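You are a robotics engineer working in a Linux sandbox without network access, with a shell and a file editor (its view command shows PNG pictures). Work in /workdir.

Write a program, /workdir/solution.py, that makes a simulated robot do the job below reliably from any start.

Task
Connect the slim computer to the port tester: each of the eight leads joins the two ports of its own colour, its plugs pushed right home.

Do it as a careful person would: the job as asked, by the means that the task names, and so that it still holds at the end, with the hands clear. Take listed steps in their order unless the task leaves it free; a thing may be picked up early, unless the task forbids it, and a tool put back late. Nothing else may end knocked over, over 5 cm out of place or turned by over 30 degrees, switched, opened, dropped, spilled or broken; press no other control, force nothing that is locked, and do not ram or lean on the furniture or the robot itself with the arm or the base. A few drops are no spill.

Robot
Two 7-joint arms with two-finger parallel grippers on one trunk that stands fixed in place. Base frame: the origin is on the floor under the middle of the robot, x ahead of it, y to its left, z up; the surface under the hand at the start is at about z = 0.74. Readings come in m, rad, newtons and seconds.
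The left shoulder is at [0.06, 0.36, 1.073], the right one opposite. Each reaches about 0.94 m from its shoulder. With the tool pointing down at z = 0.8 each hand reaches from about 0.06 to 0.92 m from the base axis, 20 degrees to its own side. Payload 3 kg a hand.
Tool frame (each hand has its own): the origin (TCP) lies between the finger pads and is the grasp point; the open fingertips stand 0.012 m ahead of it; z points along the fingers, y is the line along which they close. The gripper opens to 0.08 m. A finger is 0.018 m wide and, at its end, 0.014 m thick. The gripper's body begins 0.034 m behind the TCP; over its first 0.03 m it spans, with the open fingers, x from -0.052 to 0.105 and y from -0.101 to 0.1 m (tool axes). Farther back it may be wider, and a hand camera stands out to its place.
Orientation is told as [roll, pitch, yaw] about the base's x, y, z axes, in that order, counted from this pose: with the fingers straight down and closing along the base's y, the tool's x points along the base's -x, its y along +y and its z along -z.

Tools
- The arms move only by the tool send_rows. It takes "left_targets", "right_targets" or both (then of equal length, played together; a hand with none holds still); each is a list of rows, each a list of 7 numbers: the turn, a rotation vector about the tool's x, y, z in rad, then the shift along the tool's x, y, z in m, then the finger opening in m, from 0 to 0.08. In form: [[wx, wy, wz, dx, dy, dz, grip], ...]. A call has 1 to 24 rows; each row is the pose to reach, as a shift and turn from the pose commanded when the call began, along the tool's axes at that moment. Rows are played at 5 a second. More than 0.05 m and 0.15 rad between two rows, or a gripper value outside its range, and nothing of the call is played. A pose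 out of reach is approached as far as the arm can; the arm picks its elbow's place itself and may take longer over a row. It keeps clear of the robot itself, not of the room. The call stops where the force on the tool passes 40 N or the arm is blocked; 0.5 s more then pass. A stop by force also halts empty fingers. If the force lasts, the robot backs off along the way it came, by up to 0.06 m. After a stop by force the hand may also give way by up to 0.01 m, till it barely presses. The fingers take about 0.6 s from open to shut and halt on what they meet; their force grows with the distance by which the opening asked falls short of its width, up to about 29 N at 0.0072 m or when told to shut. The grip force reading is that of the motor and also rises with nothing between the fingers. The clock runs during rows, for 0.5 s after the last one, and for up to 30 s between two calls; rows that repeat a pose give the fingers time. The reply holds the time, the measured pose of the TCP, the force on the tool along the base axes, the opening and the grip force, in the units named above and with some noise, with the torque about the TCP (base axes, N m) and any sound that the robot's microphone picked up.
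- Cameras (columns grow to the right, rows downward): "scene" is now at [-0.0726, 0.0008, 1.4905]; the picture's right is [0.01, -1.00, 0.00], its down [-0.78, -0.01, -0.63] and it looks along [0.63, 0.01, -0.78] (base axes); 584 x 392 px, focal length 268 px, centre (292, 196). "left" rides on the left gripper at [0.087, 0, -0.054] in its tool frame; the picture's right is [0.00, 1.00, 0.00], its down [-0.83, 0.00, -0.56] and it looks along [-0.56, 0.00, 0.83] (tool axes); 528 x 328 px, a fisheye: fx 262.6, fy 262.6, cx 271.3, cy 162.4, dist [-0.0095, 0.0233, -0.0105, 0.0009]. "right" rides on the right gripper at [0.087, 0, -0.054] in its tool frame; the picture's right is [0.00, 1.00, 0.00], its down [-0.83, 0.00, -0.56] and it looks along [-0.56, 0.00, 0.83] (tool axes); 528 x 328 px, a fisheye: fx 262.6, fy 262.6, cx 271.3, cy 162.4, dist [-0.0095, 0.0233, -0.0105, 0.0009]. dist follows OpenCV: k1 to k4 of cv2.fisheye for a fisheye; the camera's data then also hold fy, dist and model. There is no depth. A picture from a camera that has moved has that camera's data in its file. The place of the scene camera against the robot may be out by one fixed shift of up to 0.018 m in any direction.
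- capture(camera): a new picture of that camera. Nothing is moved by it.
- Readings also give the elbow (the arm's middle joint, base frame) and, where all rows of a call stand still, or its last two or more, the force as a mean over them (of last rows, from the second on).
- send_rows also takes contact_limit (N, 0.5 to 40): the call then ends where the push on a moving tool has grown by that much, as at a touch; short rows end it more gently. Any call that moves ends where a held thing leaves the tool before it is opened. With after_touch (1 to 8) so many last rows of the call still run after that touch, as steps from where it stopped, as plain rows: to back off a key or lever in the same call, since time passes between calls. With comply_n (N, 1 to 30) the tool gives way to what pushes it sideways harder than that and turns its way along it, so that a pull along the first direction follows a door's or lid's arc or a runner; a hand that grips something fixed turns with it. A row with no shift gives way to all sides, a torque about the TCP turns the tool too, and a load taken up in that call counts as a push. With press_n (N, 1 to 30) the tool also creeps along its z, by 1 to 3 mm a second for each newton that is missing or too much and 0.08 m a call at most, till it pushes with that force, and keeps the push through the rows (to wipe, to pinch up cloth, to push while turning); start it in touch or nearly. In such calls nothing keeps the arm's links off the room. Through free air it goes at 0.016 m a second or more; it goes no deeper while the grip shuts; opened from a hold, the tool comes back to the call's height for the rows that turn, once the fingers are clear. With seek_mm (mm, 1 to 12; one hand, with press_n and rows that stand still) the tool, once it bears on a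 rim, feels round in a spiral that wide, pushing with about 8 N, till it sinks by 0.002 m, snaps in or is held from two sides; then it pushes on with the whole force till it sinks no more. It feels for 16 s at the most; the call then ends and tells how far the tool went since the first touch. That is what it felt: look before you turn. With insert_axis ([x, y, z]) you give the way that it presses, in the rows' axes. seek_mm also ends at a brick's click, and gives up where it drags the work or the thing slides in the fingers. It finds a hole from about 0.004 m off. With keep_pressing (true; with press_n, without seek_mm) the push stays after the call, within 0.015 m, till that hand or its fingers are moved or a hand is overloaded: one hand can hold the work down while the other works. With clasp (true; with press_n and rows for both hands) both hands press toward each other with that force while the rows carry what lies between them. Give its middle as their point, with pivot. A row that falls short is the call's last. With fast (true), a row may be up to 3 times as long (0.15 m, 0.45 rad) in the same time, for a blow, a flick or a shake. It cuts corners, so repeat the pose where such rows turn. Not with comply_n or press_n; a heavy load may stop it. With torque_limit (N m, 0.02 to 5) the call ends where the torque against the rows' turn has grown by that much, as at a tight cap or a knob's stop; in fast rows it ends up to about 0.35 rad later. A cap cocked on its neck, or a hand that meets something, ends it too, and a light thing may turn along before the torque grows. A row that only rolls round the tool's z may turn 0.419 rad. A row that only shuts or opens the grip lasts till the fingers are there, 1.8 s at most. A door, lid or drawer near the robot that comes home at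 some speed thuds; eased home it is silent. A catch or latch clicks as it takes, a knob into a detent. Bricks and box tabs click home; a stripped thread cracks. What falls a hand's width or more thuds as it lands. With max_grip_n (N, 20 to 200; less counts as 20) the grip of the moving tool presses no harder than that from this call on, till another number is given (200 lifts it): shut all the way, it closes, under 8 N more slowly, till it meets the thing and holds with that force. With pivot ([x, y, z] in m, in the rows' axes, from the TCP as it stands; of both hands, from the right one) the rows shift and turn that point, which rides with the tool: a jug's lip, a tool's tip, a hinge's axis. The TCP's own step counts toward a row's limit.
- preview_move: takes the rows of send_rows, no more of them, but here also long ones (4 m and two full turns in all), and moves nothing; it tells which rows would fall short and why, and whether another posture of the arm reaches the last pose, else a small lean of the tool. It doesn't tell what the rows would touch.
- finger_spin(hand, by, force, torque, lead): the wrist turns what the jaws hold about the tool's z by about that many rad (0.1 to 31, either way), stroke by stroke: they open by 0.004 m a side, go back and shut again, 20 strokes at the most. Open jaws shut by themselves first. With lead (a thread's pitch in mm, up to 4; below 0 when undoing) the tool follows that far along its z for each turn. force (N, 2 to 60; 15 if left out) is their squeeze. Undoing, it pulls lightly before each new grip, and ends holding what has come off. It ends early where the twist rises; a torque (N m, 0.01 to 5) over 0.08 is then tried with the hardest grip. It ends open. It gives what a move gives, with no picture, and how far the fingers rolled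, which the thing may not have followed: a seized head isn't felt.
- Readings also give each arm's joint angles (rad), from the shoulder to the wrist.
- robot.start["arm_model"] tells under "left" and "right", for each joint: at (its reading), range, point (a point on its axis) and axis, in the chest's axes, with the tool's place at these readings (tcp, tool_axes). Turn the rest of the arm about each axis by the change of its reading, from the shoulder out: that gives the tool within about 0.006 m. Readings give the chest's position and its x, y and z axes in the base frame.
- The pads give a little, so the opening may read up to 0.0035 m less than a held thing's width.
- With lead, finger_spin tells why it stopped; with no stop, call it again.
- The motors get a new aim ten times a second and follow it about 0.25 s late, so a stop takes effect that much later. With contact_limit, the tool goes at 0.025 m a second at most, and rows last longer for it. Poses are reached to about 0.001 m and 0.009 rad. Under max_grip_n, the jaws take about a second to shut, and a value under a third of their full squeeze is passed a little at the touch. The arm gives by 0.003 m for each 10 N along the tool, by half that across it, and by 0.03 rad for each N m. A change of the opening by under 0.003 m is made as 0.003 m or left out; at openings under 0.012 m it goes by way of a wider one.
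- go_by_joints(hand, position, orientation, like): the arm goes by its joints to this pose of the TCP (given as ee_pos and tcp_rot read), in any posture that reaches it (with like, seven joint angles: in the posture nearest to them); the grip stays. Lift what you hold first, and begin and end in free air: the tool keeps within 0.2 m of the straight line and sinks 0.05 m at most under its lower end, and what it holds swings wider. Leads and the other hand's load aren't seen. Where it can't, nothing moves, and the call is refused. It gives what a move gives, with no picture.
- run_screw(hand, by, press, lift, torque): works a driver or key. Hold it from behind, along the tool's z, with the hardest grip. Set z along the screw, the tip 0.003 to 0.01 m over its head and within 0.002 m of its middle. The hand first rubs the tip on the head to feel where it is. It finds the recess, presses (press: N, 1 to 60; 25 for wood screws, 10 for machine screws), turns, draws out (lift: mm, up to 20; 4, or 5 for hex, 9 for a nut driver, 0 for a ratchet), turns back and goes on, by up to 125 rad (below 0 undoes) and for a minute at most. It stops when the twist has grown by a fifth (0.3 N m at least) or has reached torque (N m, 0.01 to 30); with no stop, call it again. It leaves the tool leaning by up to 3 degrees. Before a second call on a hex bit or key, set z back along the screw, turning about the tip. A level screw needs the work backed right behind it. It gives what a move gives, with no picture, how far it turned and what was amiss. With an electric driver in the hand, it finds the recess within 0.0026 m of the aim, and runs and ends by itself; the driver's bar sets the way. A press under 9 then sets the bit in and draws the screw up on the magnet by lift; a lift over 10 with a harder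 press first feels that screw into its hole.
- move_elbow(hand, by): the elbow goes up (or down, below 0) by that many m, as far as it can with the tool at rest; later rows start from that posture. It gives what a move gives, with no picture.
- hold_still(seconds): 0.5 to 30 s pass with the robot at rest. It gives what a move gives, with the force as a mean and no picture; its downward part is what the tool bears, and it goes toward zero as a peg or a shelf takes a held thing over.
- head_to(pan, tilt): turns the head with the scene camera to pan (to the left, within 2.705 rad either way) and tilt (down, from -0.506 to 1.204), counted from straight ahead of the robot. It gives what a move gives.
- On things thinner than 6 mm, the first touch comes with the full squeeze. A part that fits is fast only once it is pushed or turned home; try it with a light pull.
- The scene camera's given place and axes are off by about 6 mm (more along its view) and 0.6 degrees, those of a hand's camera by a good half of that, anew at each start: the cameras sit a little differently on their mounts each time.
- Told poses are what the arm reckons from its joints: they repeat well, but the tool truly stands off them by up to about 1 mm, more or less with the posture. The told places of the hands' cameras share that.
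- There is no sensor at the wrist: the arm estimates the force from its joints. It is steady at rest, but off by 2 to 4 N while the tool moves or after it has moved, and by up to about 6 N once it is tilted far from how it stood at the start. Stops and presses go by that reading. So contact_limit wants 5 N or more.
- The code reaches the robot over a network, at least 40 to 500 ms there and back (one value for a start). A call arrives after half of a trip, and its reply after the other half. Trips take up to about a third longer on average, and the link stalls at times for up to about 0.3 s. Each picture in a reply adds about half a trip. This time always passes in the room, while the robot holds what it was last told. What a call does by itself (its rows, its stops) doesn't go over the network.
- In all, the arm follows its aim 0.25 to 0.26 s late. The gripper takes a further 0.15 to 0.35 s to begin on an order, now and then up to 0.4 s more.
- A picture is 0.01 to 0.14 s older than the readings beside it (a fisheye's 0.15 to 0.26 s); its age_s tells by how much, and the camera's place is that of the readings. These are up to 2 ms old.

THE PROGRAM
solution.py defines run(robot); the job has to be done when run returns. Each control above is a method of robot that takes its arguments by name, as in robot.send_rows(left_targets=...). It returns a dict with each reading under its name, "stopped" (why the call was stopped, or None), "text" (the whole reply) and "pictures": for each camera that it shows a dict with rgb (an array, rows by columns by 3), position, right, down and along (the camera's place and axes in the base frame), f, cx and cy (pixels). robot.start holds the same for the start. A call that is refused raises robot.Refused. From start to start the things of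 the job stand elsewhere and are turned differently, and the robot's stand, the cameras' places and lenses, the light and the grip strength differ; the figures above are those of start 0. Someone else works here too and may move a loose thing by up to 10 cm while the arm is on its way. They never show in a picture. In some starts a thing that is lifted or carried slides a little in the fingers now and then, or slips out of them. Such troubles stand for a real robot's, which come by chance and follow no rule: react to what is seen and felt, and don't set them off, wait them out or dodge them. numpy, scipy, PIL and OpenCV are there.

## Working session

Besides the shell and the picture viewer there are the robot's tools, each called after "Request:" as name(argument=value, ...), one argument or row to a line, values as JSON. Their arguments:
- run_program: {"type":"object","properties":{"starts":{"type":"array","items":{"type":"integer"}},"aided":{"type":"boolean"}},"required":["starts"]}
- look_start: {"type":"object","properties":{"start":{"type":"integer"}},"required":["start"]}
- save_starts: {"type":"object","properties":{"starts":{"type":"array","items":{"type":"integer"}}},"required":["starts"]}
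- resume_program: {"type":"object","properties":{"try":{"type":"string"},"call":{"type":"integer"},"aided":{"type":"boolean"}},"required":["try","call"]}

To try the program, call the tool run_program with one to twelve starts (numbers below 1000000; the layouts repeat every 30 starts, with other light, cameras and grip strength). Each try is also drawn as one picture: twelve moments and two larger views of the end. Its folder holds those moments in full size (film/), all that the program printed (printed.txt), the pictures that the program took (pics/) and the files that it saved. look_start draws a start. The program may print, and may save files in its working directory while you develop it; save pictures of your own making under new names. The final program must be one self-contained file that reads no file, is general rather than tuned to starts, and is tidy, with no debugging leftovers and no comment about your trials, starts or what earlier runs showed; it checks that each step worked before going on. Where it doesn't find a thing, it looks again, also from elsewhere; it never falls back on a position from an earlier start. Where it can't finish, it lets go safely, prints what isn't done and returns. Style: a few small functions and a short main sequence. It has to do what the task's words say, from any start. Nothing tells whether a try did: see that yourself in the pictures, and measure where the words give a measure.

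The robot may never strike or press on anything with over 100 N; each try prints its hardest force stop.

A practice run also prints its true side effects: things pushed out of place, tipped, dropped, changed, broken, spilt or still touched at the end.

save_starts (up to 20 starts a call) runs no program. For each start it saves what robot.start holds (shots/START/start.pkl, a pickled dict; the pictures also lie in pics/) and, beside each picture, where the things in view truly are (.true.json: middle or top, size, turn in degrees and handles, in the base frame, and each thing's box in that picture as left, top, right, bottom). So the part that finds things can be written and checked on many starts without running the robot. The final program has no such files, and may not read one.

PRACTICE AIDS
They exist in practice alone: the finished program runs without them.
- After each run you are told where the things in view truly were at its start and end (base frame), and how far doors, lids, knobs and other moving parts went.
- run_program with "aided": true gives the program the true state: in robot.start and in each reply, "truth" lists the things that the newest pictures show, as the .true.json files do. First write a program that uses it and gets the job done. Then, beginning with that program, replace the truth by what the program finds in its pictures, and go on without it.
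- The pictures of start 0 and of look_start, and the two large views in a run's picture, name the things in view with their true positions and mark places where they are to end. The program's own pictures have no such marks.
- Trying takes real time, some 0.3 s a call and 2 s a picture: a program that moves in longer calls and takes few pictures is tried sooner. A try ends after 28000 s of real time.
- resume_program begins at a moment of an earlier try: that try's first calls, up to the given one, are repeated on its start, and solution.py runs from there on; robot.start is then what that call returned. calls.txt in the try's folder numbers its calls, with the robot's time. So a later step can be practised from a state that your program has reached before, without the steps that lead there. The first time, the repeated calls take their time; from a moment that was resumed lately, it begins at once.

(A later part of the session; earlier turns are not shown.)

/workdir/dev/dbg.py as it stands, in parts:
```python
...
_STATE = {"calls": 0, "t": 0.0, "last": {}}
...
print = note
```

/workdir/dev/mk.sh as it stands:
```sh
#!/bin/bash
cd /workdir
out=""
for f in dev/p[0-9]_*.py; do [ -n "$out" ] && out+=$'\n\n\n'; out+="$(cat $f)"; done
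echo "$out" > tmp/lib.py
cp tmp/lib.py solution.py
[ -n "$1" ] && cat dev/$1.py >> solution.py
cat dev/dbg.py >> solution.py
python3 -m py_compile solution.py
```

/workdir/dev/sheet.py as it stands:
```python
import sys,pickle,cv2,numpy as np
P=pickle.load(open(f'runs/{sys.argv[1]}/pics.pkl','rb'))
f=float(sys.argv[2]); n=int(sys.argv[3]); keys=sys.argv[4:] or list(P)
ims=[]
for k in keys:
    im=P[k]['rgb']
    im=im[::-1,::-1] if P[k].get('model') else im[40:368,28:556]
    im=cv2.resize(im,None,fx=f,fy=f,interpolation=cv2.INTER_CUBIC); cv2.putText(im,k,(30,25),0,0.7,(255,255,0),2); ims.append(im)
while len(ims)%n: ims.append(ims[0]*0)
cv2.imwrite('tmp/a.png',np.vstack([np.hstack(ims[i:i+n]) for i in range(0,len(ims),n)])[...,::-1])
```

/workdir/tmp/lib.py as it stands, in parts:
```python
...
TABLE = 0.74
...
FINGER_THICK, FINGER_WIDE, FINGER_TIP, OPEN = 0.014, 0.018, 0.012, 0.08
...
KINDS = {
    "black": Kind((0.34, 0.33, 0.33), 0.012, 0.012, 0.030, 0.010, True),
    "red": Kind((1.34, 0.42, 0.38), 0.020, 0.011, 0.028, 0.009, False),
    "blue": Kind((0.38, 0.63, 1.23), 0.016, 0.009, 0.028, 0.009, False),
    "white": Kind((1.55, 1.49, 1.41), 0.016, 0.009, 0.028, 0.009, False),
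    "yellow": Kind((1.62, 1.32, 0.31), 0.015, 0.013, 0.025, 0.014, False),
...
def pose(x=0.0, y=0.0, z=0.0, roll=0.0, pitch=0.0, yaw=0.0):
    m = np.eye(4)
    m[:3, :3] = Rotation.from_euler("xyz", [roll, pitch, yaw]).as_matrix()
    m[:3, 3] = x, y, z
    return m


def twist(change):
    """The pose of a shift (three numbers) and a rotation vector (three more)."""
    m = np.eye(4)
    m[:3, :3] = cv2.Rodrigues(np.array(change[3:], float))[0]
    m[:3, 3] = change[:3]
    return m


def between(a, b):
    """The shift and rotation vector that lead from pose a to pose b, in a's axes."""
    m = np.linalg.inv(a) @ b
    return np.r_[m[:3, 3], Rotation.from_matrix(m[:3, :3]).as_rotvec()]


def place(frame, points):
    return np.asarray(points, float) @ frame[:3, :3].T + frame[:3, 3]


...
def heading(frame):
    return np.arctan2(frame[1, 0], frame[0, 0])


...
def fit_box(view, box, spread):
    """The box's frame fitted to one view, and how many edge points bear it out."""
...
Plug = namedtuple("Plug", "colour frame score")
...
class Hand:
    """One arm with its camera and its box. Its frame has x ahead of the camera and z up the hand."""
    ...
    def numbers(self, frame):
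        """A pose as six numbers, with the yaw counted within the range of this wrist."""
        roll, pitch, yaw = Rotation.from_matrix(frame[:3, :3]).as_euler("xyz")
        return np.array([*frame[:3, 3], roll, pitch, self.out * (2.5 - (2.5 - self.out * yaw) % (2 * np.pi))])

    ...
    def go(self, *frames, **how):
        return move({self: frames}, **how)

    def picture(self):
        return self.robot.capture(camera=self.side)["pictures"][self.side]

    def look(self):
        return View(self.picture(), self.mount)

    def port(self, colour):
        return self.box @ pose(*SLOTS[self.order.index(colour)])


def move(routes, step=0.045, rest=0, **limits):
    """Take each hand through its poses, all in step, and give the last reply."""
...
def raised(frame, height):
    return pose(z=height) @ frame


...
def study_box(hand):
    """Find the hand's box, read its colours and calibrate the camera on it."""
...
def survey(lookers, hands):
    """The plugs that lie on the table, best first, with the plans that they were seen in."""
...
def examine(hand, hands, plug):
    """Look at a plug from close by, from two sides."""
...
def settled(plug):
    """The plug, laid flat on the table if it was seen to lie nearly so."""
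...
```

View /workdir/tmp/b.png

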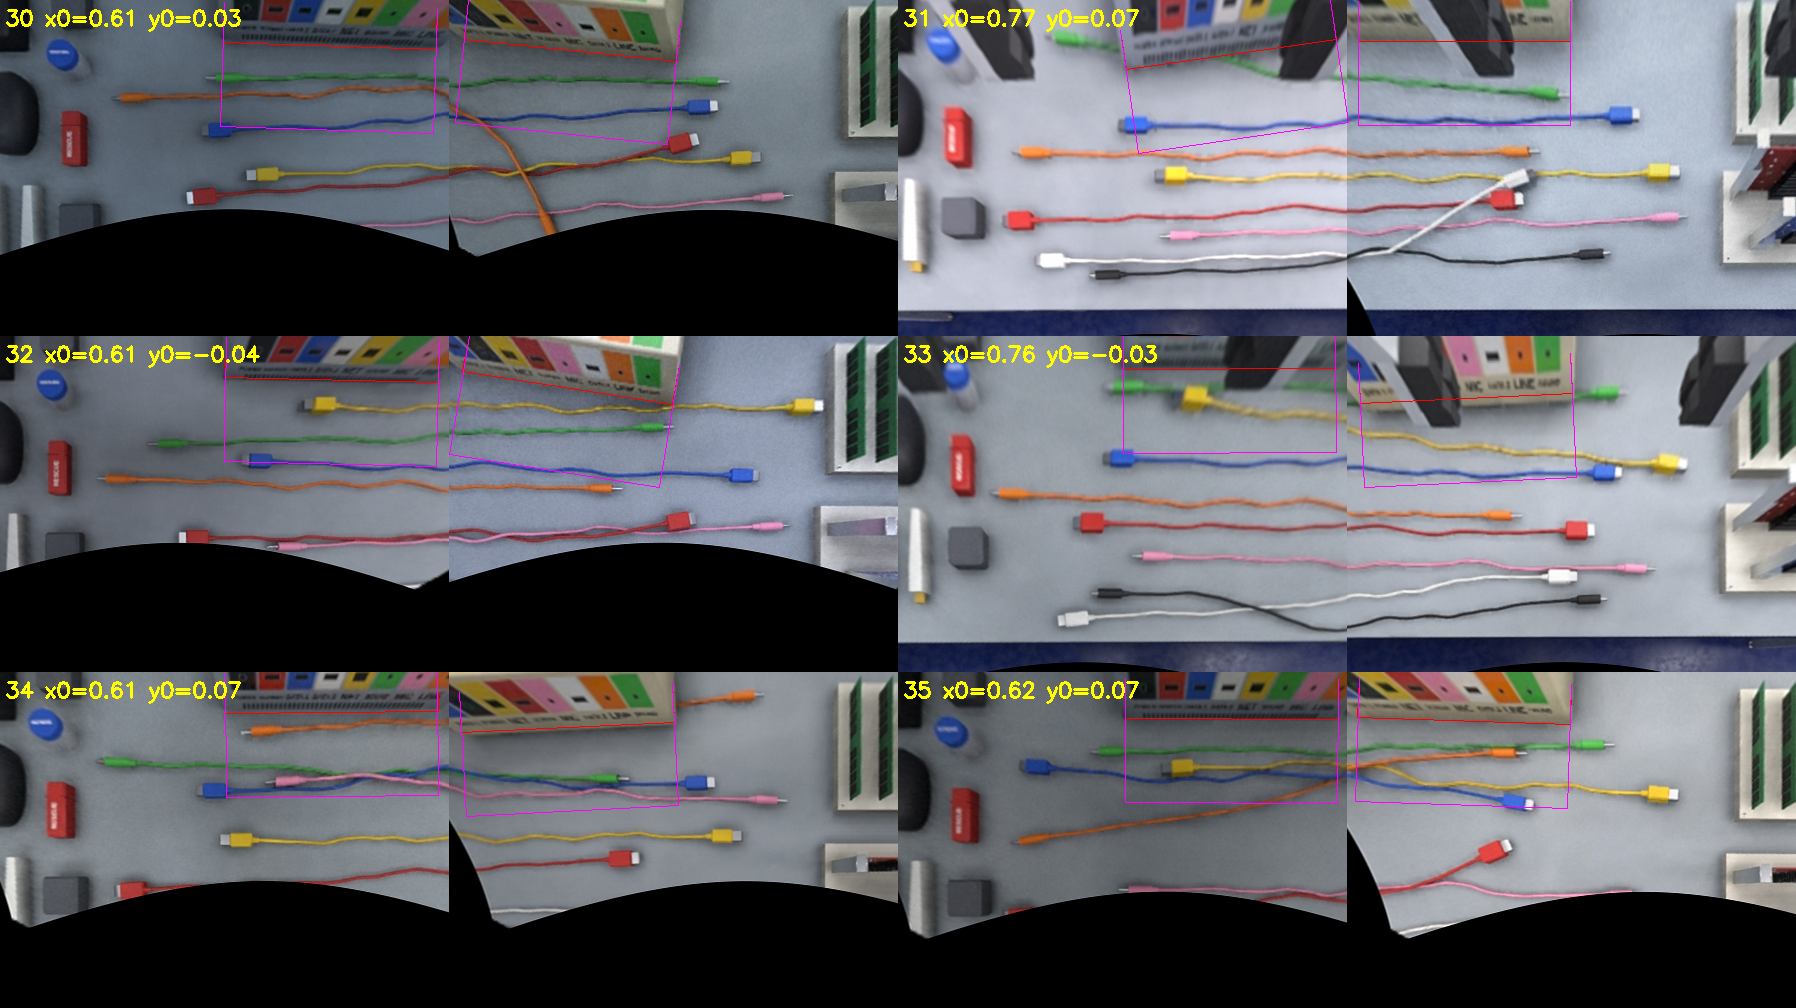

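View /workdir/tmp/a.png

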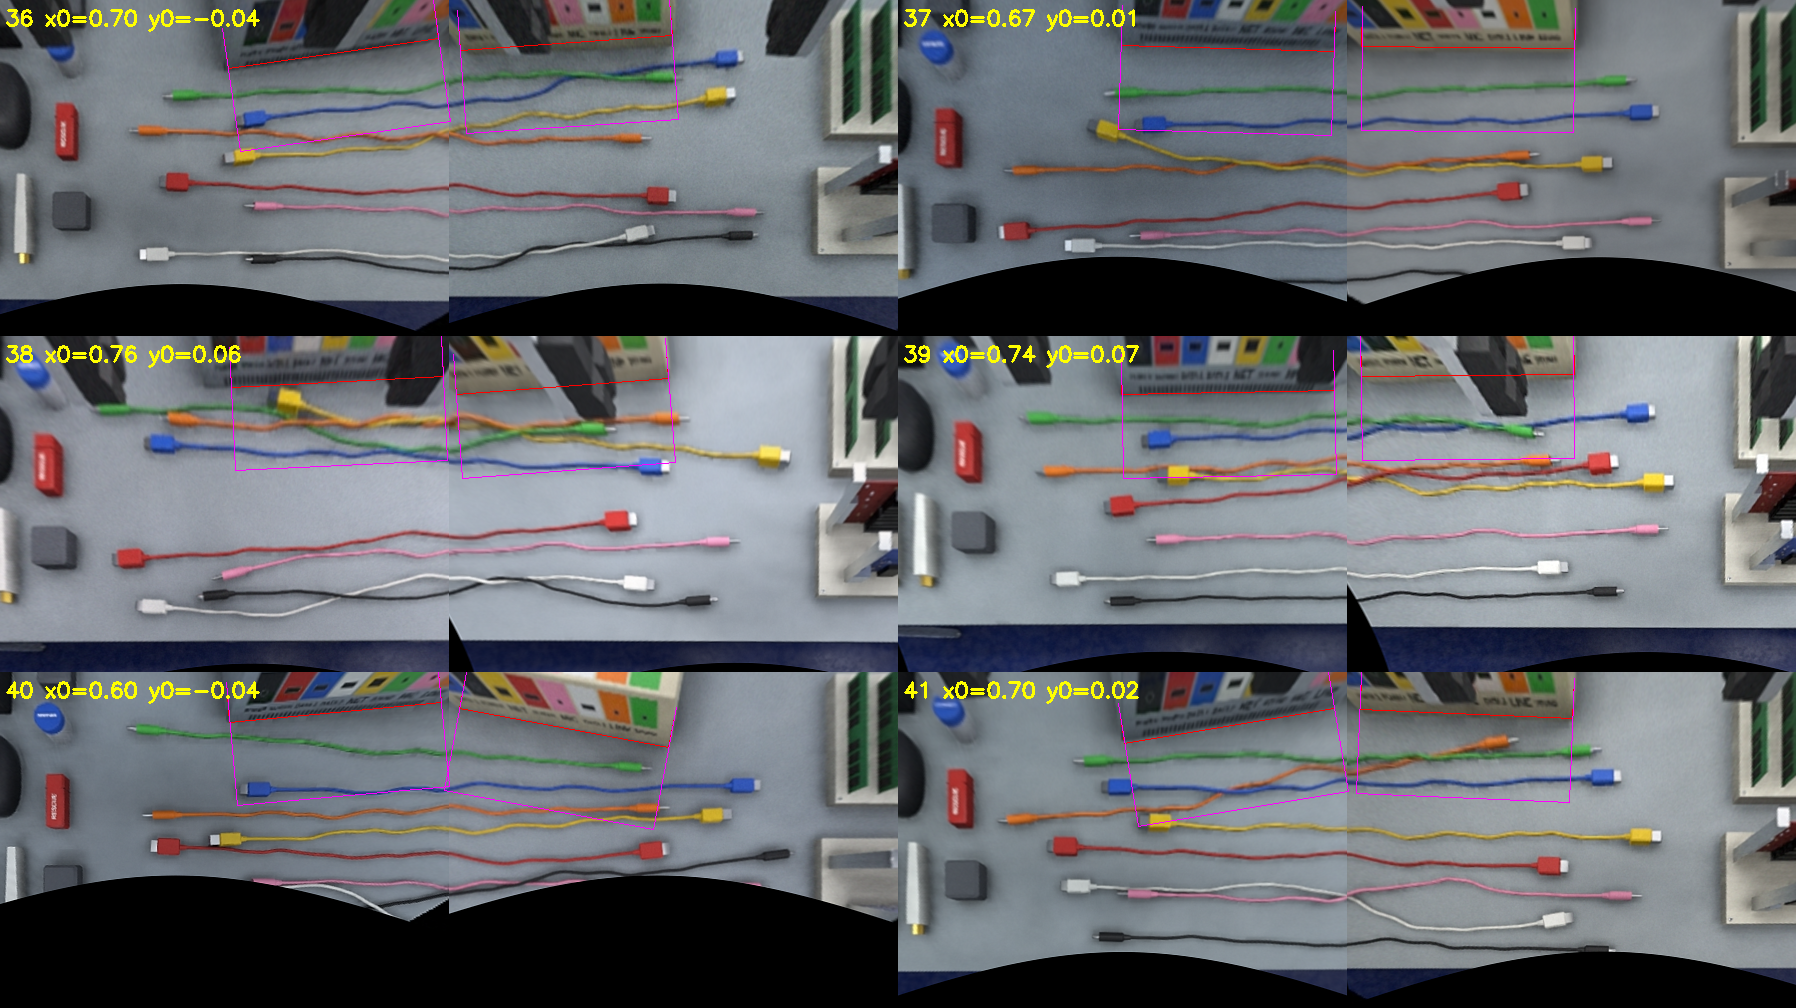

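```bash
cd /workdir && cat > dev/ecommon.py <<'E'


def start(robot):
    hands = [Hand(robot, side) for side in ("left", "right")]
    move({h: [pose(0.5, h.out * 0.36, TABLE + 0.28)] for h in hands})
    for h in hands:
        study_box(h)
        h.go(pose(0.5, h.out * 0.36, TABLE + 0.28))
    _pk.dump({h.side: (h.mount, h.box, h.order) for h in hands}, open("state.pkl", "wb"))
    return hands

def rel(h, tag):
    inv = np.linalg.inv(h.port(h.held.colour))
    p, a = inv @ h.tool @ h.held.frame, inv @ h.aim @ h.held.frame
    print("  ", tag, "aim", np.round(a[:3, 3] * 1000, 1), "is", np.round(p[:3, 3] * 1000, 1), "F", np.round(h.force @ h.box[:3, :3], 1), "w", h.width)

def refit(h):
    home = h.port(h.held.colour) @ np.linalg.inv(h.held.frame)
    h.go(raised(home @ pose(-0.025), 0.065), rest=2)
    b, n = fit_box(h.look(), h.box, [3e-3, 3e-3, 1e-3, 2e-3, 2e-3, 0.02])
    print("refit", n, np.round(between(h.box, b) * 1000, 1))
    if n > 70: h.box = b

def reach(h, goal, step=0.02):
    h.go(goal, step=step, rest=2)
    e = between(h.tool, goal)
    h.go(h.aim @ twist(e), rest=2)
    print("reach", np.round(e * 1000, 1), np.round(between(h.tool, goal) * 1000, 1))

def take(h, hands, q, overlap, tips=0.002):
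    h.grip = 0.06
    h.go(pose(*q.frame[:2, 3], TABLE + 0.13, yaw=heading(q.frame)))
    f = examine(h, hands, q); print("plug", f.colour, h.numbers(f.frame), f.score)
    f = settled(f); kind = KINDS[f.colour]
    mid = place(f.frame, (overlap - kind.body - FINGER_WIDE / 2, 0, 0))
    at = pose(*mid[:2], mid[2] - kind.height / 2 + FINGER_TIP + tips, yaw=heading(f.frame))
    h.grip = kind.width + 0.008
    h.go(raised(at, 0.075)); reach(h, raised(at, 0.015))
    h.go(raised(h.aim, -0.015), step=0.005, rest=1); print("down", between(at, h.tool) * 1000, h.force)
    h.grip = 0; h.go(h.aim, rest=4)
    x, _, z, _, pitch, _ = h.numbers(np.linalg.inv(h.tool) @ f.frame)
    h.held = Plug(f.colour, pose(x, 0, z, pitch=pitch), 1)
    print("took", h.width, h.force, x, z, pitch)
    h.picture()
    h.go(raised(h.aim, 0.02), step=0.01); h.go(raised(h.aim, 0.09))
E
cat dev/ecommon.py > dev/e4.py; cat >> dev/e4.py <<'E'

def shift(h, dx, tag, **k):
    r = h.go(h.aim @ pose(dx), step=0.002, rest=2, **k); rel(h, tag); return r

def front(h):
    refit(h)
    home = h.port(h.held.colour) @ np.linalg.inv(h.held.frame); tip = KINDS[h.held.colour].tip
    reach(h, home @ pose(-tip - 0.003)); rel(h, "front"); h.picture()

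def push(h, n):
    for i in range(n):
        r = shift(h, 0.0015, "in")
        if "snap" in r["text"]: h.picture()
        if abs(h.force[0]) > 27: break

def leave(h, more=0.004):
    h.grip = h.width + more
    h.go(h.tool, rest=4); rel(h, "open"); h.picture()
    h.go(h.aim @ pose(-0.012), step=0.004); h.go(raised(h.aim, 0.05), rest=2); h.picture(); h.go(raised(h.aim, 0.06))

def run(robot):
    hands = start(robot)
    plugs = survey(hands, hands)
    move({g: [pose(0.5, g.out * 0.42, TABLE + 0.25)] for g in hands})
    L, R = hands
    for h, c, overlap in ((L, "red", 0.005), (L, "blue", 0.005), (L, "white", 0.012), (R, "red", 0.012), (R, "yellow", 0.012)):
        if h is R:
            L.go(pose(0.5, 0.42, TABLE + 0.25))
            if c == "red": plugs = survey([R], hands)
        q = [p for p in plugs if p.colour == c and p.frame[1, 3] * h.out > 0][0]
        take(h, hands, q, overlap)
        front(h)
        if c == "red" and h is L:
            for d in (0.006, 0.008, 0.010):
                shift(h, d, "to"); shift(h, -0.002, "back"); shift(h, -0.002, "back"); shift(h, 0.004 - d, "out")
        shift(h, 0.003, "face")
        push(h, 16)
        leave(h)
E
dev/mk.sh e4
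```

```text
(no output)
```

Request:
run_program(
  starts=[68],
)

```text
start 68: the program ran to its end; ended at 367 s after 251 calls; force stops 0; side effects: none; picture: runs/013_start68/film.png
truly, at the start (base frame, m): black test lead middle [0.496, 0.045, 0.744]; black test plug middle [0.493, 0.346, 0.746], turned 6.0 degrees; black test plug middle [0.487, -0.254, 0.746], turned -175.0 degrees; red test lead middle [0.562, 0.148, 0.742]; red test plug middle [0.538, 0.449, 0.745], turned 5.0 degrees; red test plug middle [0.586, -0.154, 0.745], turned -175.0 degrees; blue test lead middle [0.666, 0.109, 0.742]; blue test plug middle [0.678, 0.411, 0.744], turned -2.0 degrees; blue test plug middle [0.654, -0.194, 0.744], turned 178.0 degrees; white test lead middle [0.498, 0.123, 0.743]; white test plug middle [0.479, 0.422, 0.744], turned -3.0 degrees; white test plug middle [0.509, -0.176, 0.744], turned 175.0 degrees; yellow test lead middle [0.694, -0.041, 0.743]; yellow test plug middle [0.727, 0.259, 0.746], turned -12.0 degrees; yellow test plug middle [0.664, -0.342, 0.746], turned 174.0 degrees; green test lead middle [0.701, 0.175, 0.743]
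truly, at the end (base frame, m): black test lead middle [0.498, 0.048, 0.744]; black test plug middle [0.49, 0.349, 0.746], turned 7.0 degrees; black test plug middle [0.484, -0.254, 0.746], turned 179.0 degrees; red test lead middle [0.615, 0.117, 0.755]; red test plug middle [0.743, 0.301, 0.782], turned -87.0 degrees; red test plug middle [0.742, -0.066, 0.782], turned -88.0 degrees; blue test lead middle [0.666, 0.118, 0.742]; blue test plug middle [0.679, 0.42, 0.744], turned -2.0 degrees; blue test plug middle [0.654, -0.184, 0.744], turned 178.0 degrees; white test lead middle [0.549, 0.106, 0.752]; white test plug middle [0.746, 0.241, 0.782], turned -87.0 degrees; white test plug middle [0.51, -0.164, 0.744], turned 180.0 degrees; yellow test lead middle [0.687, -0.012, 0.754]; yellow test plug middle [0.724, 0.241, 0.746], turned -8.0 degrees; yellow test plug middle [0.713, -0.017, 0.751], turned 39.0 degrees; green test lead middle [0.699, 0.174, 0.743]
```

```bash
cd /workdir; cut -c1-200 runs/013_start68/log.txt
```

```text
[17 t=25 p8] left 5.2732663 blaredbluwhiyelgrepinora [ 0.0014  0.0007 -0.0027 -0.0061  0.0018 -0.0008] [0.7575 0.2262 0.7812 0.0019 0.003  0.0549] 0.1828096268027332
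[34 t=51 p16] right 4.7473803 blublayelredpinwhioragre [-0.0056  0.0012 -0.0034  0.0032  0.0063  0.0055] [ 0.7567 -0.0805  0.7818  0.0013 -0.0047  0.0759] 0.13672107889316798
[47 t=72 p22] plug red [0.5361 0.4623 0.7452 0.0065 0.0097 1.6467] 0.90625
[50 t=77 p22] reach [ 0.3  0.8  0.1 -2.   1.  -3.3] [ 0.1 -0.3 -0.3  3.   1.   2.7]
[51 t=79 p22] down [-0.2164  0.2334 -0.1    -3.0047 -1.993  -4.6982] [-0.2  0.4  1.4]
[52 t=81 p22] took 0.0191 [-0.3  0.5  1.1] 0.032192768684169815 -0.008465319959547468 0.001989195996837445
[57 t=88 p24] refit 105 [-0.4 -0.2 -0.1  0.5  0.8  0.5]
[59 t=92 p24] reach [-0.1  0.3  0.1 -0.6  1.8  1.4] [-0.1  0.2 -0.  -0.6 -0.2  1.4]
[59 t=92 p24]    front aim [-12.1   0.3   0. ] is [-11.9  -0.2  -0. ] F [-0.3  1.1  1. ] w 0.0191
[61 t=94 p25]    to aim [-6.1  0.3  0. ] is [-7.2 -0.5  0.2] F [-5.9 -0.1  2.7] w 0.0191
[62 t=96 p25]    back aim [-8.1  0.3  0. ] is [-8.  -0.3  0.1] F [-2.4 -0.4  1.1] w 0.0191
[63 t=98 p25]    back aim [-10.1   0.3   0. ] is [-9.6 -0.3  0.4] F [ 0.3 -0.6  0.5] w 0.0191
[64 t=99 p25]    out aim [-12.1   0.3   0. ] is [-11.1  -0.6   0.2] F [ 1.2 -0.9  0.6] w 0.0191
[65 t=101 p25]    to aim [-4.1  0.3  0. ] is [-6.1 -0.1  0.3] F [-8.3  0.6  2.5] w 0.0191
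[66 t=103 p25]    back aim [-6.1  0.3  0. ] is [-6.  -0.1  0.3] F [-0.9 -0.1  0.4] w 0.0191
[67 t=104 p25]    back aim [-8.1  0.3  0. ] is [-8.4 -0.1  0.1] F [-1.7 -0.1  0.7] w 0.0191
[68 t=106 p25]    out aim [-12.1   0.3   0. ] is [-11.9  -0.5   0. ] F [ 1.3 -0.2  0.3] w 0.0191
[69 t=109 p25]    to aim [-2.1  0.3  0. ] is [-5.2 -0.2  0.2] F [-12.4   0.7   3.5] w 0.0191
[70 t=110 p25]    back aim [-4.1  0.3  0. ] is [-5.2 -0.2  0.1] F [-8.7  0.7  2.5] w 0.0191
[71 t=112 p25]    back aim [-6.1  0.3  0. ] is [-5.2 -0.2  0.2] F [-1.7  0.2  0.9] w 0.0191
[72 t=114 p25]    out aim [-12.1   0.3   0. ] is [-11.7  -0.5  -0.1] F [ 0.9 -0.2  0.8] w 0.0191
[73 t=115 p25]    face aim [-9.1  0.3  0. ] is [-9.2 -0.4  0. ] F [-1.9 -0.4  0.1] w 0.0191
[74 t=117 p25]    in aim [-7.6  0.3  0. ] is [-8.  -0.4  0. ] F [-4.5 -0.3  0.7] w 0.0191
[75 t=118 p25]    in aim [-6.1  0.3  0. ] is [-7.1 -0.3  0. ] F [-6.  -0.3  1.5] w 0.0191
[76 t=119 p25]    in aim [-4.6  0.3  0. ] is [-6.7 -0.3 -0. ] F [-10.2   0.3   2.4] w 0.0191
[77 t=121 p25]    in aim [-3.1  0.3  0. ] is [-5.6 -0.2 -0. ] F [-11.4   0.6   2.2] w 0.0191
[78 t=122 p25]    in aim [-1.6  0.3  0. ] is [-4.8 -0.3 -0.1] F [-13.4   0.7   2.5] w 0.0191
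[79 t=124 p25]    reply: heard: snap
[79 t=124 p25]    in aim [-0.1  0.3  0. ] is [-2.  -0.3 -0. ] F [-8.1  0.3  0.8] w 0.0191
[81 t=126 p26]    in aim [1.4 0.3 0. ] is [-0.6 -0.2 -0.1] F [-9.   0.5  2. ] w 0.0191
[82 t=127 p26]    in aim [2.9 0.3 0. ] is [-0.4 -0.2 -0.1] F [-13.9   1.1   3.5] w 0.0191
[83 t=128 p26]    in aim [4.4 0.3 0. ] is [-0.3 -0.3 -0.2] F [-17.7   1.4   4.5] w 0.0191
[84 t=130 p26]    in aim [5.9 0.3 0. ] is [-0.2 -0.2 -0.4] F [-21.    1.6   5.4] w 0.0191
[85 t=131 p26]    in aim [7.4 0.3 0. ] is [ 0.2 -0.1 -1.2] F [-26.6   1.9   6.3] w 0.0191
[86 t=132 p26]    in aim [8.9 0.3 0. ] is [ 1.2 -0.2 -1.2] F [-26.9   2.6   5.4] w 0.0191
[87 t=134 p26]    in aim [10.4  0.3  0. ] is [ 2.6  0.2 -1.6] F [-26.6   3.    5.4] w 0.0191
[88 t=135 p26]    in aim [11.9  0.3  0. ] is [ 4.2  0.4 -1.7] F [-26.4   3.    6. ] w 0.0191
[89 t=137 p26]    in aim [13.4  0.3  0. ] is [ 5.7  0.3 -1.7] F [-26.5   3.9   5.5] w 0.0191
[90 t=138 p26]    in aim [14.9  0.4  0. ] is [ 7.6  0.8 -1.7] F [-26.5   3.6   5.5] w 0.0191
[91 t=140 p26]    open aim [ 7.6  0.8 -1.7] is [ 8.   0.6 -1.2] F [-0.7 -0.4  1. ] w 0.0229
[101 t=152 p30] plug blue [0.6779 0.4239 0.744  0.0053 0.0203 1.5258] 0.890625
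[104 t=158 p30] reach [0.2 0.4 0.2 0.  3.  0.8] [-0.   0.4  0.2  0.  -5.  -1.2]
[105 t=159 p30] down [ 0.1981  0.1427  3.4    -5.0004  4.9995  0.1916] [-4.   0.3  8.7]
[106 t=162 p30] took 0.015 [ 0.  -0.3  1.8] 0.0320458364240927 -0.00963996730314376 -0.0049994400583046605
[109 t=165 p31]    reply: heard: thud | stopped in row 2 (left hand): the held thing left the tool; the commanded pose is now the measured one
[111 t=168 p32] refit 102 [  2.    1.    0.2  -0.1   1.2 -10.4]
[113 t=172 p32] reach [ 0.3 -0.   0.9 -2.7 -0.   3.1] [-0.4  0.1 -0.4 -2.7 -1.  -3.9]
[113 t=172 p32]    front aim [-11.7   0.    0.9] is [-11.6   0.1   0.5] F [ 0.2 -1.5  0.4] w 0.0
[115 t=174 p33]    face aim [-8.7  0.   0.9] is [-8.8  0.3  0.4] F [-0.  -0.8 -0.2] w 0.0
[116 t=176 p33]    in aim [-7.2  0.   0.9] is [-7.2  0.4  0.8] F [-0.4 -1.   0.5] w 0.0
[117 t=177 p33]    in aim [-5.7  0.   0.9] is [-5.9  0.5  0.7] F [-0.6 -1.2  0.6] w 0.0
[118 t=178 p33]    in aim [-4.2  0.1  0.9] is [-4.3  0.3  0.9] F [-0.4 -0.9 -0. ] w 0.0
[119 t=180 p33]    in aim [-2.7  0.1  0.9] is [-2.4  0.6  0.8] F [-0.5 -0.7  0.7] w 0.0
[120 t=181 p33]    in aim [-1.2  0.1  0.9] is [-1.5  0.3  0.9] F [-0.8 -0.5  1.1] w 0.0
[121 t=183 p33]    in aim [0.3 0.1 0.9] is [ 0.2 -0.4  0.9] F [-0.9  0.   0.8] w 0.0
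[122 t=184 p33]    in aim [1.8 0.1 0.9] is [ 1.3 -0.4  0.9] F [-1.3 -0.1  0.7] w 0.0
[123 t=185 p33]    in aim [3.3 0.1 0.9] is [ 2.9 -0.3  0.3] F [-1.2 -0.1  1.3] w 0.0
[124 t=187 p33]    in aim [4.8 0.1 0.9] is [4.5 0.  0.4] F [-1.4 -0.6  1.1] w 0.0
[125 t=188 p33]    in aim [6.3 0.1 0.8] is [6.5 0.  0.6] F [-1.8  0.1  0.5] w 0.0
[126 t=190 p33]    in aim [7.8 0.1 0.8] is [7.6 0.1 0.7] F [-2.5  0.1  0.6] w 0.0
[127 t=191 p33]    in aim [9.3 0.1 0.8] is [ 9.5 -0.1  0.5] F [-1.7 -0.2  0.5] w 0.0
[128 t=192 p33]    in aim [10.8  0.1  0.8] is [10.5  0.2  0.7] F [-1.2 -0.6 -0.2] w 0.0
[129 t=194 p33]    in aim [12.3  0.1  0.8] is [12.3  0.4  0.9] F [-1.5 -0.4 -0.3] w 0.0
[130 t=195 p33]    in aim [13.8  0.1  0.8] is [13.9  0.3  0.1] F [-0.9 -0.4  0.7] w 0.0
[131 t=197 p33]    in aim [15.3  0.1  0.8] is [14.9  0.4  0.1] F [-1.1 -0.1  0.4] w 0.0
[132 t=198 p33]    open aim [14.9  0.4  0.1] is [14.9  0.4  0.2] F [-1.  -0.2  0.4] w 0.004
[142 t=211 p37] plug white [0.4794 0.4346 0.7446 0.0172 0.0131 1.5159] 0.890625
[145 t=216 p37] reach [-0.3 -0.1 -0.4 -2.   3.  -2.1] [ 0.8  0.1  0.3 -2.  -2.   2.9]
[146 t=218 p37] down [-0.3487  0.278  -0.7     2.0049  1.9951 -4.9442] [-0.2  1.8  1.4]
[147 t=220 p37] took 0.0151 [-0.2  1.9  1.5] 0.025273322515791397 -0.008948835277090783 -0.0019941029490839757
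[152 t=226 p39] refit 110 [ 0.  -0.1 -0.3 -0.3 -2.1 -1.8]
[154 t=230 p39] reach [-0.1  0.2  0.8 -5.  -0.1 -3.8] [ 0.   0.3 -0.2  2.   1.9  4.2]
[154 t=230 p39]    front aim [-12.1   0.1   0.8] is [-12.   -0.4   0.3] F [ 1.1 -0.   0.5] w 0.015
[156 t=232 p40]    face aim [-9.1  0.   0.8] is [-9.5 -0.1  0.7] F [ 0.3 -0.   1. ] w 0.015
[157 t=234 p40]    in aim [-7.6  0.   0.8] is [-8.6  0.1  0.6] F [-1.8  0.3  1.3] w 0.015
[158 t=235 p40]    in aim [-6.1  0.   0.8] is [-7.6 -0.   0.6] F [-2.8  0.4  1.5] w 0.015
[159 t=236 p40]    in aim [-4.6  0.   0.8] is [-7.   0.1  0.6] F [-7.1  1.2  2.7] w 0.015
[160 t=238 p40]    in aim [-3.1  0.   0.8] is [-5.6 -0.1  0.6] F [-9.4  0.9  3. ] w 0.015
[161 t=239 p40]    in aim [-1.6  0.   0.8] is [-5.2 -0.   0.5] F [-12.7   1.5   3.8] w 0.015
[162 t=241 p40]    in aim [-0.1  0.   0.8] is [-2.1  0.   0.4] F [-8.   0.6  3. ] w 0.015
[163 t=242 p40]    reply: heard: snap
[163 t=242 p40]    in aim [1.4 0.  0.8] is [-1.  -0.1  0.7] F [-8.2  0.9  2.3] w 0.015
[165 t=244 p41]    in aim [ 2.9 -0.   0.8] is [-0.6 -0.1  0.7] F [-12.7   1.6   3.4] w 0.015
[166 t=245 p41]    in aim [ 4.4 -0.   0.8] is [-0.4 -0.1  0.6] F [-17.    1.8   4.6] w 0.015
[167 t=247 p41]    in aim [ 5.9 -0.   0.7] is [-0.3 -0.2  0.3] F [-20.2   2.2   5.3] w 0.015
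[168 t=248 p41]    in aim [ 7.4 -0.   0.7] is [-0.  -0.3 -0.2] F [-22.7   2.7   6. ] w 0.015
[169 t=250 p41]    in aim [ 8.9 -0.   0.7] is [ 0.5 -0.5 -1.1] F [-27.3   3.5   6.5] w 0.015
[170 t=251 p41]    open aim [ 0.5 -0.5 -1.1] is [ 0.3 -1.  -1.3] F [1.1 0.4 0.9] w 0.0191
[185 t=273 p47] plug red [ 0.5853 -0.148   0.7453 -0.0003  0.0166 -1.502 ] 0.90625
[188 t=278 p47] reach [ 0.8  0.3  0.1 -0.  -2.   2. ] [ 0.1  0.5 -0.  -2.  -2.   2. ]
[189 t=280 p47] down [ 0.1265  0.3146  1.4     0.002   2.     -1.9689] [0.2 1.7 2. ]
[190 t=282 p47] took 0.0191 [1.5 1.8 0.9] 0.02495711070078696 -0.009350104512077406 -0.0019999636259007136
[195 t=289 p49] refit 91 [-0.   0.  -0.2 -0.   0.2 -0.2]
[197 t=293 p49] reach [ 0.4 -0.8 -0.  -1.7  1.4 -4.3] [ 0.5  0.2 -0.1 -2.7  0.4  3.7]
[197 t=293 p49]    front aim [-11.6  -0.9  -0. ] is [-12.5  -0.3   0.1] F [-0.3  1.1  0.3] w 0.0191
[199 t=295 p50]    face aim [-8.6 -0.9 -0. ] is [-9.8 -0.1  0.7] F [-1.3  0.9 -0.4] w 0.0191
[200 t=296 p50]    in aim [-7.1 -0.9 -0. ] is [-8.4 -0.1  0.6] F [-3.9  0.6  0.2] w 0.0191
[201 t=298 p50]    in aim [-5.6 -1.  -0. ] is [-7.6  0.   0.6] F [-5.4  0.4  0.5] w 0.0191
[202 t=299 p50]    in aim [-4.1 -1.  -0. ] is [-6.5  0.1  0.6] F [-7.7 -0.1  1. ] w 0.0191
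[203 t=301 p50]    in aim [-2.6 -1.  -0.1] is [-6.   0.2  0.7] F [-9.4 -0.8  1.5] w 0.0191
[204 t=302 p50]    in aim [-1.1 -1.  -0.1] is [-5.5  0.1  0.7] F [-12.   -1.3   2. ] w 0.0191
[205 t=304 p50]    in aim [ 0.4 -1.  -0.1] is [-4.8  0.2  0.7] F [-15.3  -0.5   2.5] w 0.0191
[206 t=305 p50]    reply: heard: snap
[206 t=305 p50]    in aim [ 1.9 -1.  -0.1] is [-1.   0.2  0.5] F [-8.6 -0.8  1.4] w 0.0191
[208 t=307 p51]    in aim [ 3.4 -1.  -0.1] is [-1.   0.2  0.6] F [-11.2  -1.4   2.4] w 0.0191
[209 t=308 p51]    in aim [ 4.9 -1.  -0.1] is [-0.9  0.2  0.5] F [-18.1  -2.8   4.5] w 0.0191
[210 t=310 p51]    in aim [ 6.4 -1.  -0.1] is [-0.7  0.1  0.4] F [-21.3  -3.6   5.2] w 0.0191
[211 t=311 p51]    in aim [ 7.9 -1.  -0.1] is [-0.3  0.2  0.4] F [-27.2  -4.5   6.4] w 0.0191
[212 t=312 p51]    in aim [ 9.4 -1.  -0.1] is [-0.1  0.2 -0. ] F [-29.7  -4.9   7.2] w 0.0191
[213 t=314 p51]    open aim [-0.1  0.2 -0. ] is [-1.   0.7  0.5] F [-0.5  0.6 -0.9] w 0.0229
[224 t=328 p55] plug yellow [ 0.6638 -0.3513  0.7472 -0.0131  0.0016 -1.6839] 0.875
[227 t=333 p55] reach [ 0.6  0.2  0.2  3.   2.  -2.9] [-0.4  0.2  0.1 -5.   0.   6.1]
[228 t=335 p55] down [ 0.0459  0.1499  0.7     5.     -0.0153 -6.1128] [-0.5  0.2  0.1]
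[229 t=337 p55] took 0.0141 [-0.4  0.2  0.3] 0.02195465088185189 -0.008299817992066916 3.0563510638570435e-05
[234 t=344 p57] refit 103 [-0.1 -0.1  0.3  1.7  0.2  0. ]
[236 t=348 p57] reach [ 0.6 -1.3 -0.6  3.   2.6  1.8] [-0.6  1.   0.4 -6.  -6.5 -6.2]
[236 t=348 p57]    front aim [-16.4  -1.2  -0.6] is [-16.4  -0.8  -0.6] F [-0.8  0.2  0.1] w 0.0139
[238 t=350 p58]    face aim [-13.4  -1.2  -0.6] is [-14.6  -0.5  -0.7] F [-3.5  0.1  0.2] w 0.0139
[239 t=351 p58]    in aim [-11.9  -1.2  -0.6] is [-14.4  -0.3  -0.7] F [-6.1 -0.5  0.3] w 0.0141
[240 t=353 p58]    in aim [-10.4  -1.2  -0.6] is [-14.2  -0.3  -0.9] F [-8.4 -1.   0.7] w 0.0141
[241 t=354 p58]    in aim [-8.9 -1.2 -0.6] is [-13.9   0.2  -1.2] F [-14.8  -2.3   2.1] w 0.0141
[242 t=356 p58]    in aim [-7.4 -1.2 -0.6] is [-13.8   0.4  -1.5] F [-18.2  -1.5   2.7] w 0.0141
[243 t=357 p58]    in aim [-5.9 -1.2 -0.7] is [-13.6   0.5  -1.6] F [-20.9  -1.6   3.5] w 0.0141
[244 t=358 p58]    in aim [-4.4 -1.2 -0.7] is [-13.4   0.7  -1.7] F [-24.   -1.9   4.6] w 0.0141
[245 t=360 p58]    in aim [-2.9 -1.2 -0.7] is [-13.3   0.7  -1.7] F [-31.5  -4.1   7.4] w 0.0141
[246 t=362 p58]    open aim [-13.3   0.7  -1.7] is [-14.6   2.1  -1.6] F [-3.1  0.9  0.4] w 0.018
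```

```bash
cd /workdir && python3 dev/sheet.py 013_start68 1.15 3 24 27 28 29 30 31 32 42 57
```

```text
(no output)
```

View /workdir/tmp/a.png

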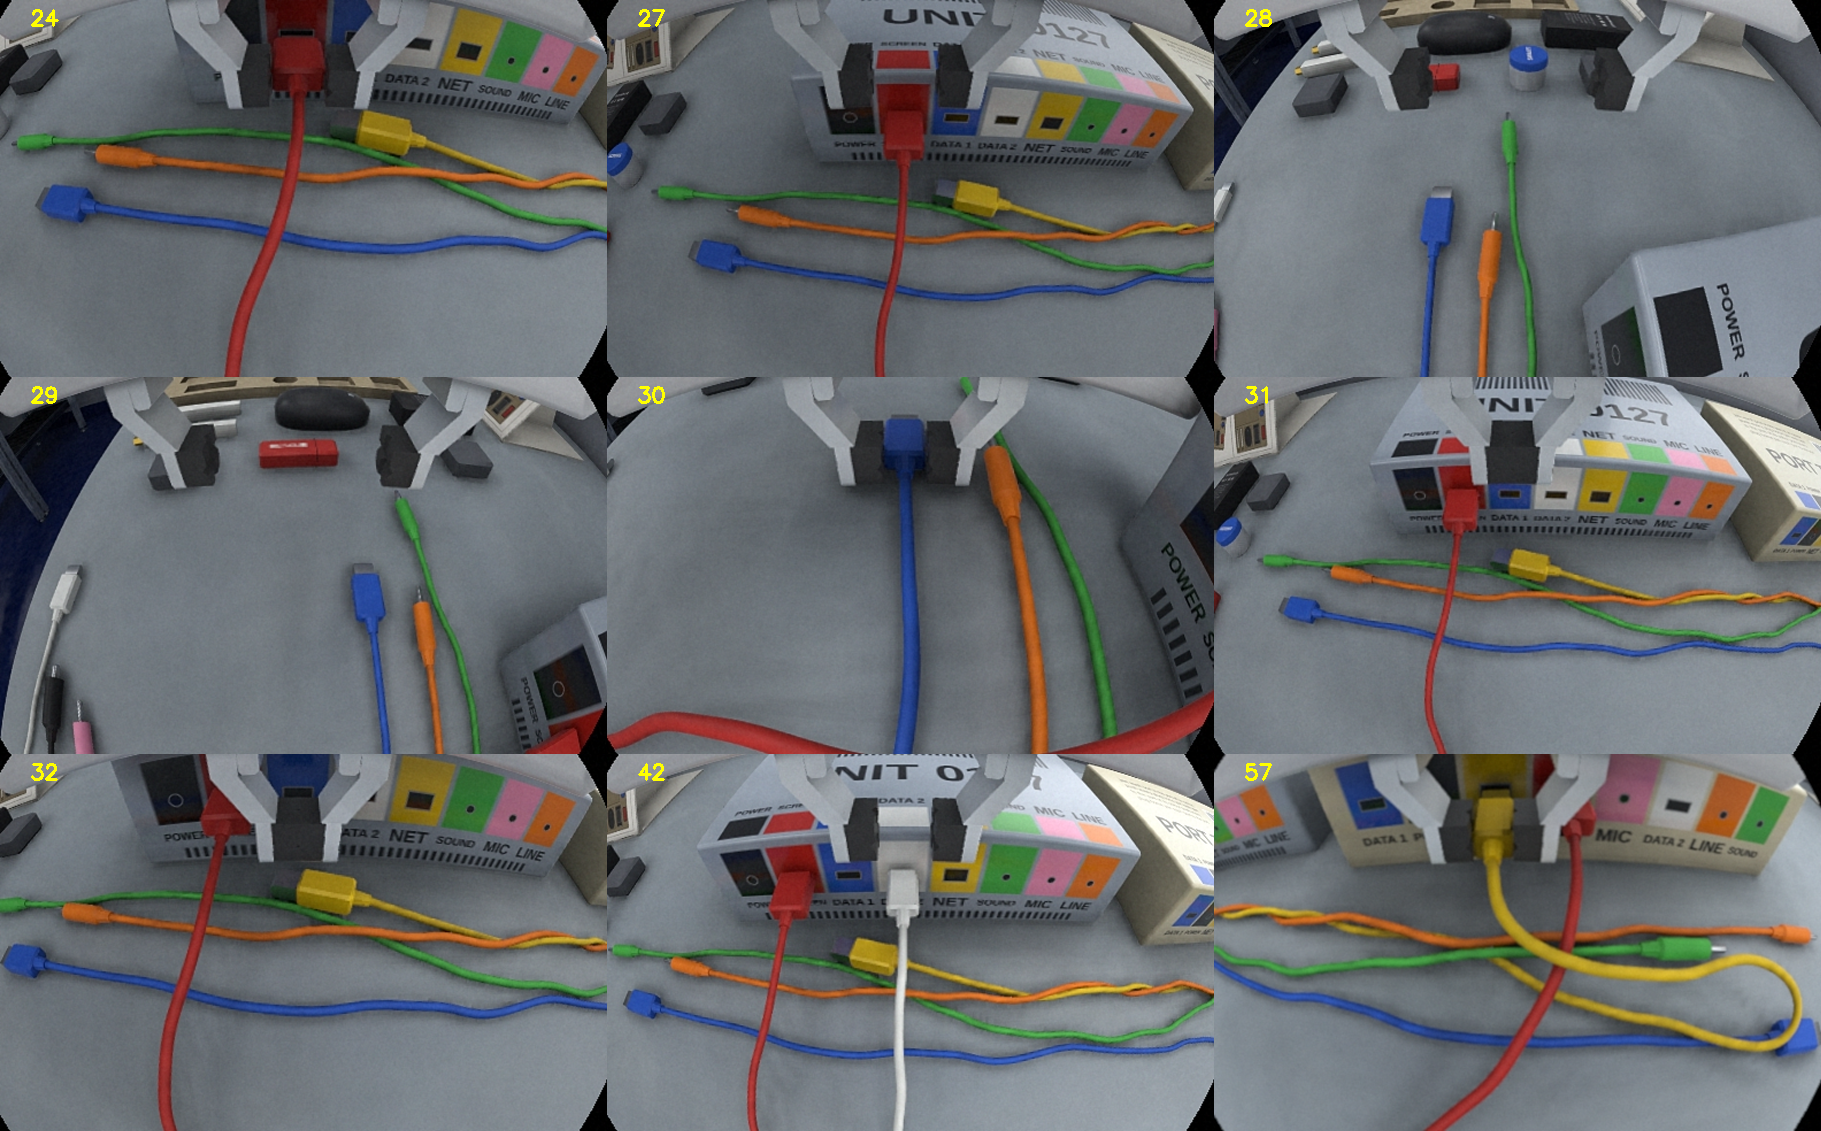

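View /workdir/runs/013_start68/film.png

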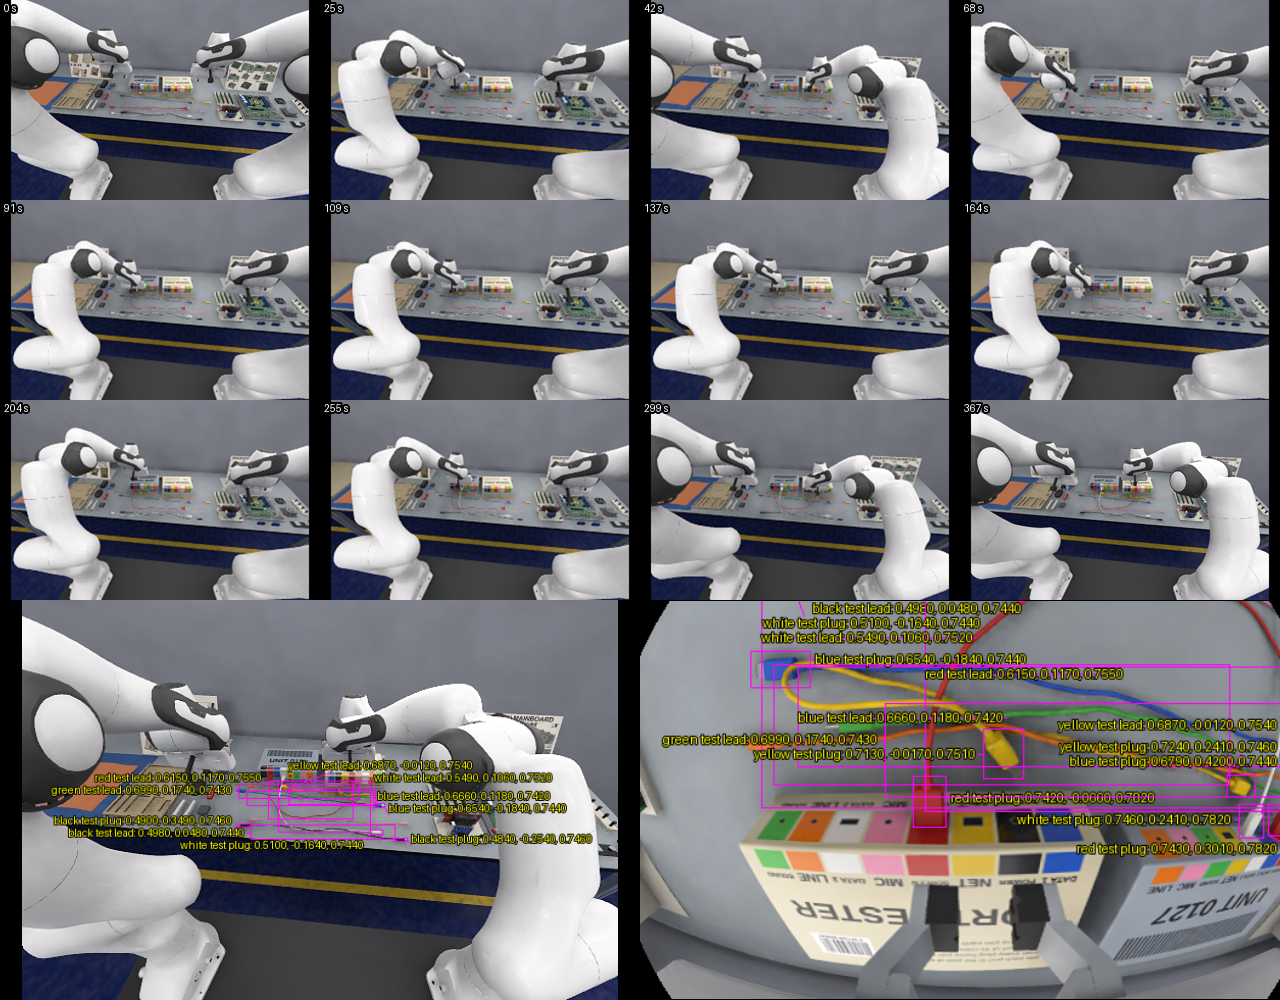

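```bash
cd /workdir && cat dev/ecommon.py > dev/e5.py; cat >> dev/e5.py <<'E'

def push(h, limit):
    axis, idle, snapped = h.box[:3, 0], h.force, False
    for _ in range(8):
        short = limit - (idle - h.force) @ axis
        if short < 2: break
        r = h.go(pose(*(axis * short / 2800)) @ h.aim, step=0.002, rest=1); rel(h, "push")
        snapped |= "snap" in r["text"]
        if "snap" in r["text"] and not _STATE.get("keys"): _STATE["keys"] = 1; print({k: v for k, v in r.items() if k not in ("text", "pictures")})
        if r["stopped"]: break
    return snapped

def take2(h, hands, q, overlap, tips):
    h.grip = 0.06
    h.go(pose(*q.frame[:2, 3], TABLE + 0.13, yaw=heading(q.frame)))
    f = examine(h, hands, q); print("plug", f.colour, h.numbers(f.frame), f.score)
    f = settled(f); kind = KINDS[f.colour]
    mid = place(f.frame, (overlap - kind.body - FINGER_WIDE / 2, 0, 0))
    at = pose(*mid[:2], mid[2] - kind.height / 2 + FINGER_TIP + tips, yaw=heading(f.frame))
    h.grip = max(0.012, (kind.width if overlap > 0 else 0.007) + 0.006)
    h.go(raised(at, 0.075)); h.go(raised(at, 0.015), step=0.02)
    h.go(at, step=0.005, rest=1); print("down", between(at, h.tool) * 1000, h.force)
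    h.grip = 0; h.go(h.aim, rest=3)
    x, _, z, _, pitch, _ = h.numbers(np.linalg.inv(h.tool) @ f.frame)
    h.held = Plug(f.colour, pose(x, 0, z, pitch=pitch), 1)
    print("took", h.width, h.force, x, z, pitch)
    h.picture()
    h.go(raised(h.aim, 0.02), step=0.01); h.go(raised(h.aim, 0.09))

def run(robot):
    hands = start(robot)
    plugs = survey(hands, hands)
    move({g: [pose(0.5, g.out * 0.42, TABLE + 0.25)] for g in hands})
    L, R = hands
    for h, c, overlap, tips, dy in ((L, "white", 0.012, .002, 0), (L, "blue", 0.012, .002, 0.0005), (L, "yellow", 0.012, .004, -.0005), (L, "red", -0.001, .004, 0), (L, "black", -0.001, .002, 0),
                                (R, "red", 0.012, .004, 0), (R, "yellow", -0.001, .004, 0), (R, "pink", 0.012, .002, 0), (R, "white", -0.001, .0015, 0)):
        if h is R and c == "red":
            L.go(pose(0.5, 0.42, TABLE + 0.25)); plugs = survey([R], hands)
        q = [p for p in plugs if p.colour == c and p.frame[1, 3] * h.out > 0 and p.score > 1.1]
        if not q: print("no", c); continue
        take2(h, hands, q[0], overlap, tips)
        if h.width < 0.002: continue
        refit(h)
        home = h.port(c) @ pose(y=dy) @ np.linalg.inv(h.held.frame); tip = KINDS[c].tip
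        h.go(home @ pose(-tip - 0.003), step=0.02, rest=1); rel(h, "front"); h.picture()
        push(h, 19)
        h.go(h.tool); rel(h, "eased")
        h.grip = max(0.012, h.width + 0.0031)
        h.go(h.aim, rest=3); rel(h, "open"); h.picture()
        h.go(h.aim @ pose(-0.014), step=0.004); rel(h, "back"); h.go(raised(h.aim, 0.05), rest=2); h.picture(); h.go(raised(h.aim, 0.06))
E
dev/mk.sh e5
```

```text
(no output)
```

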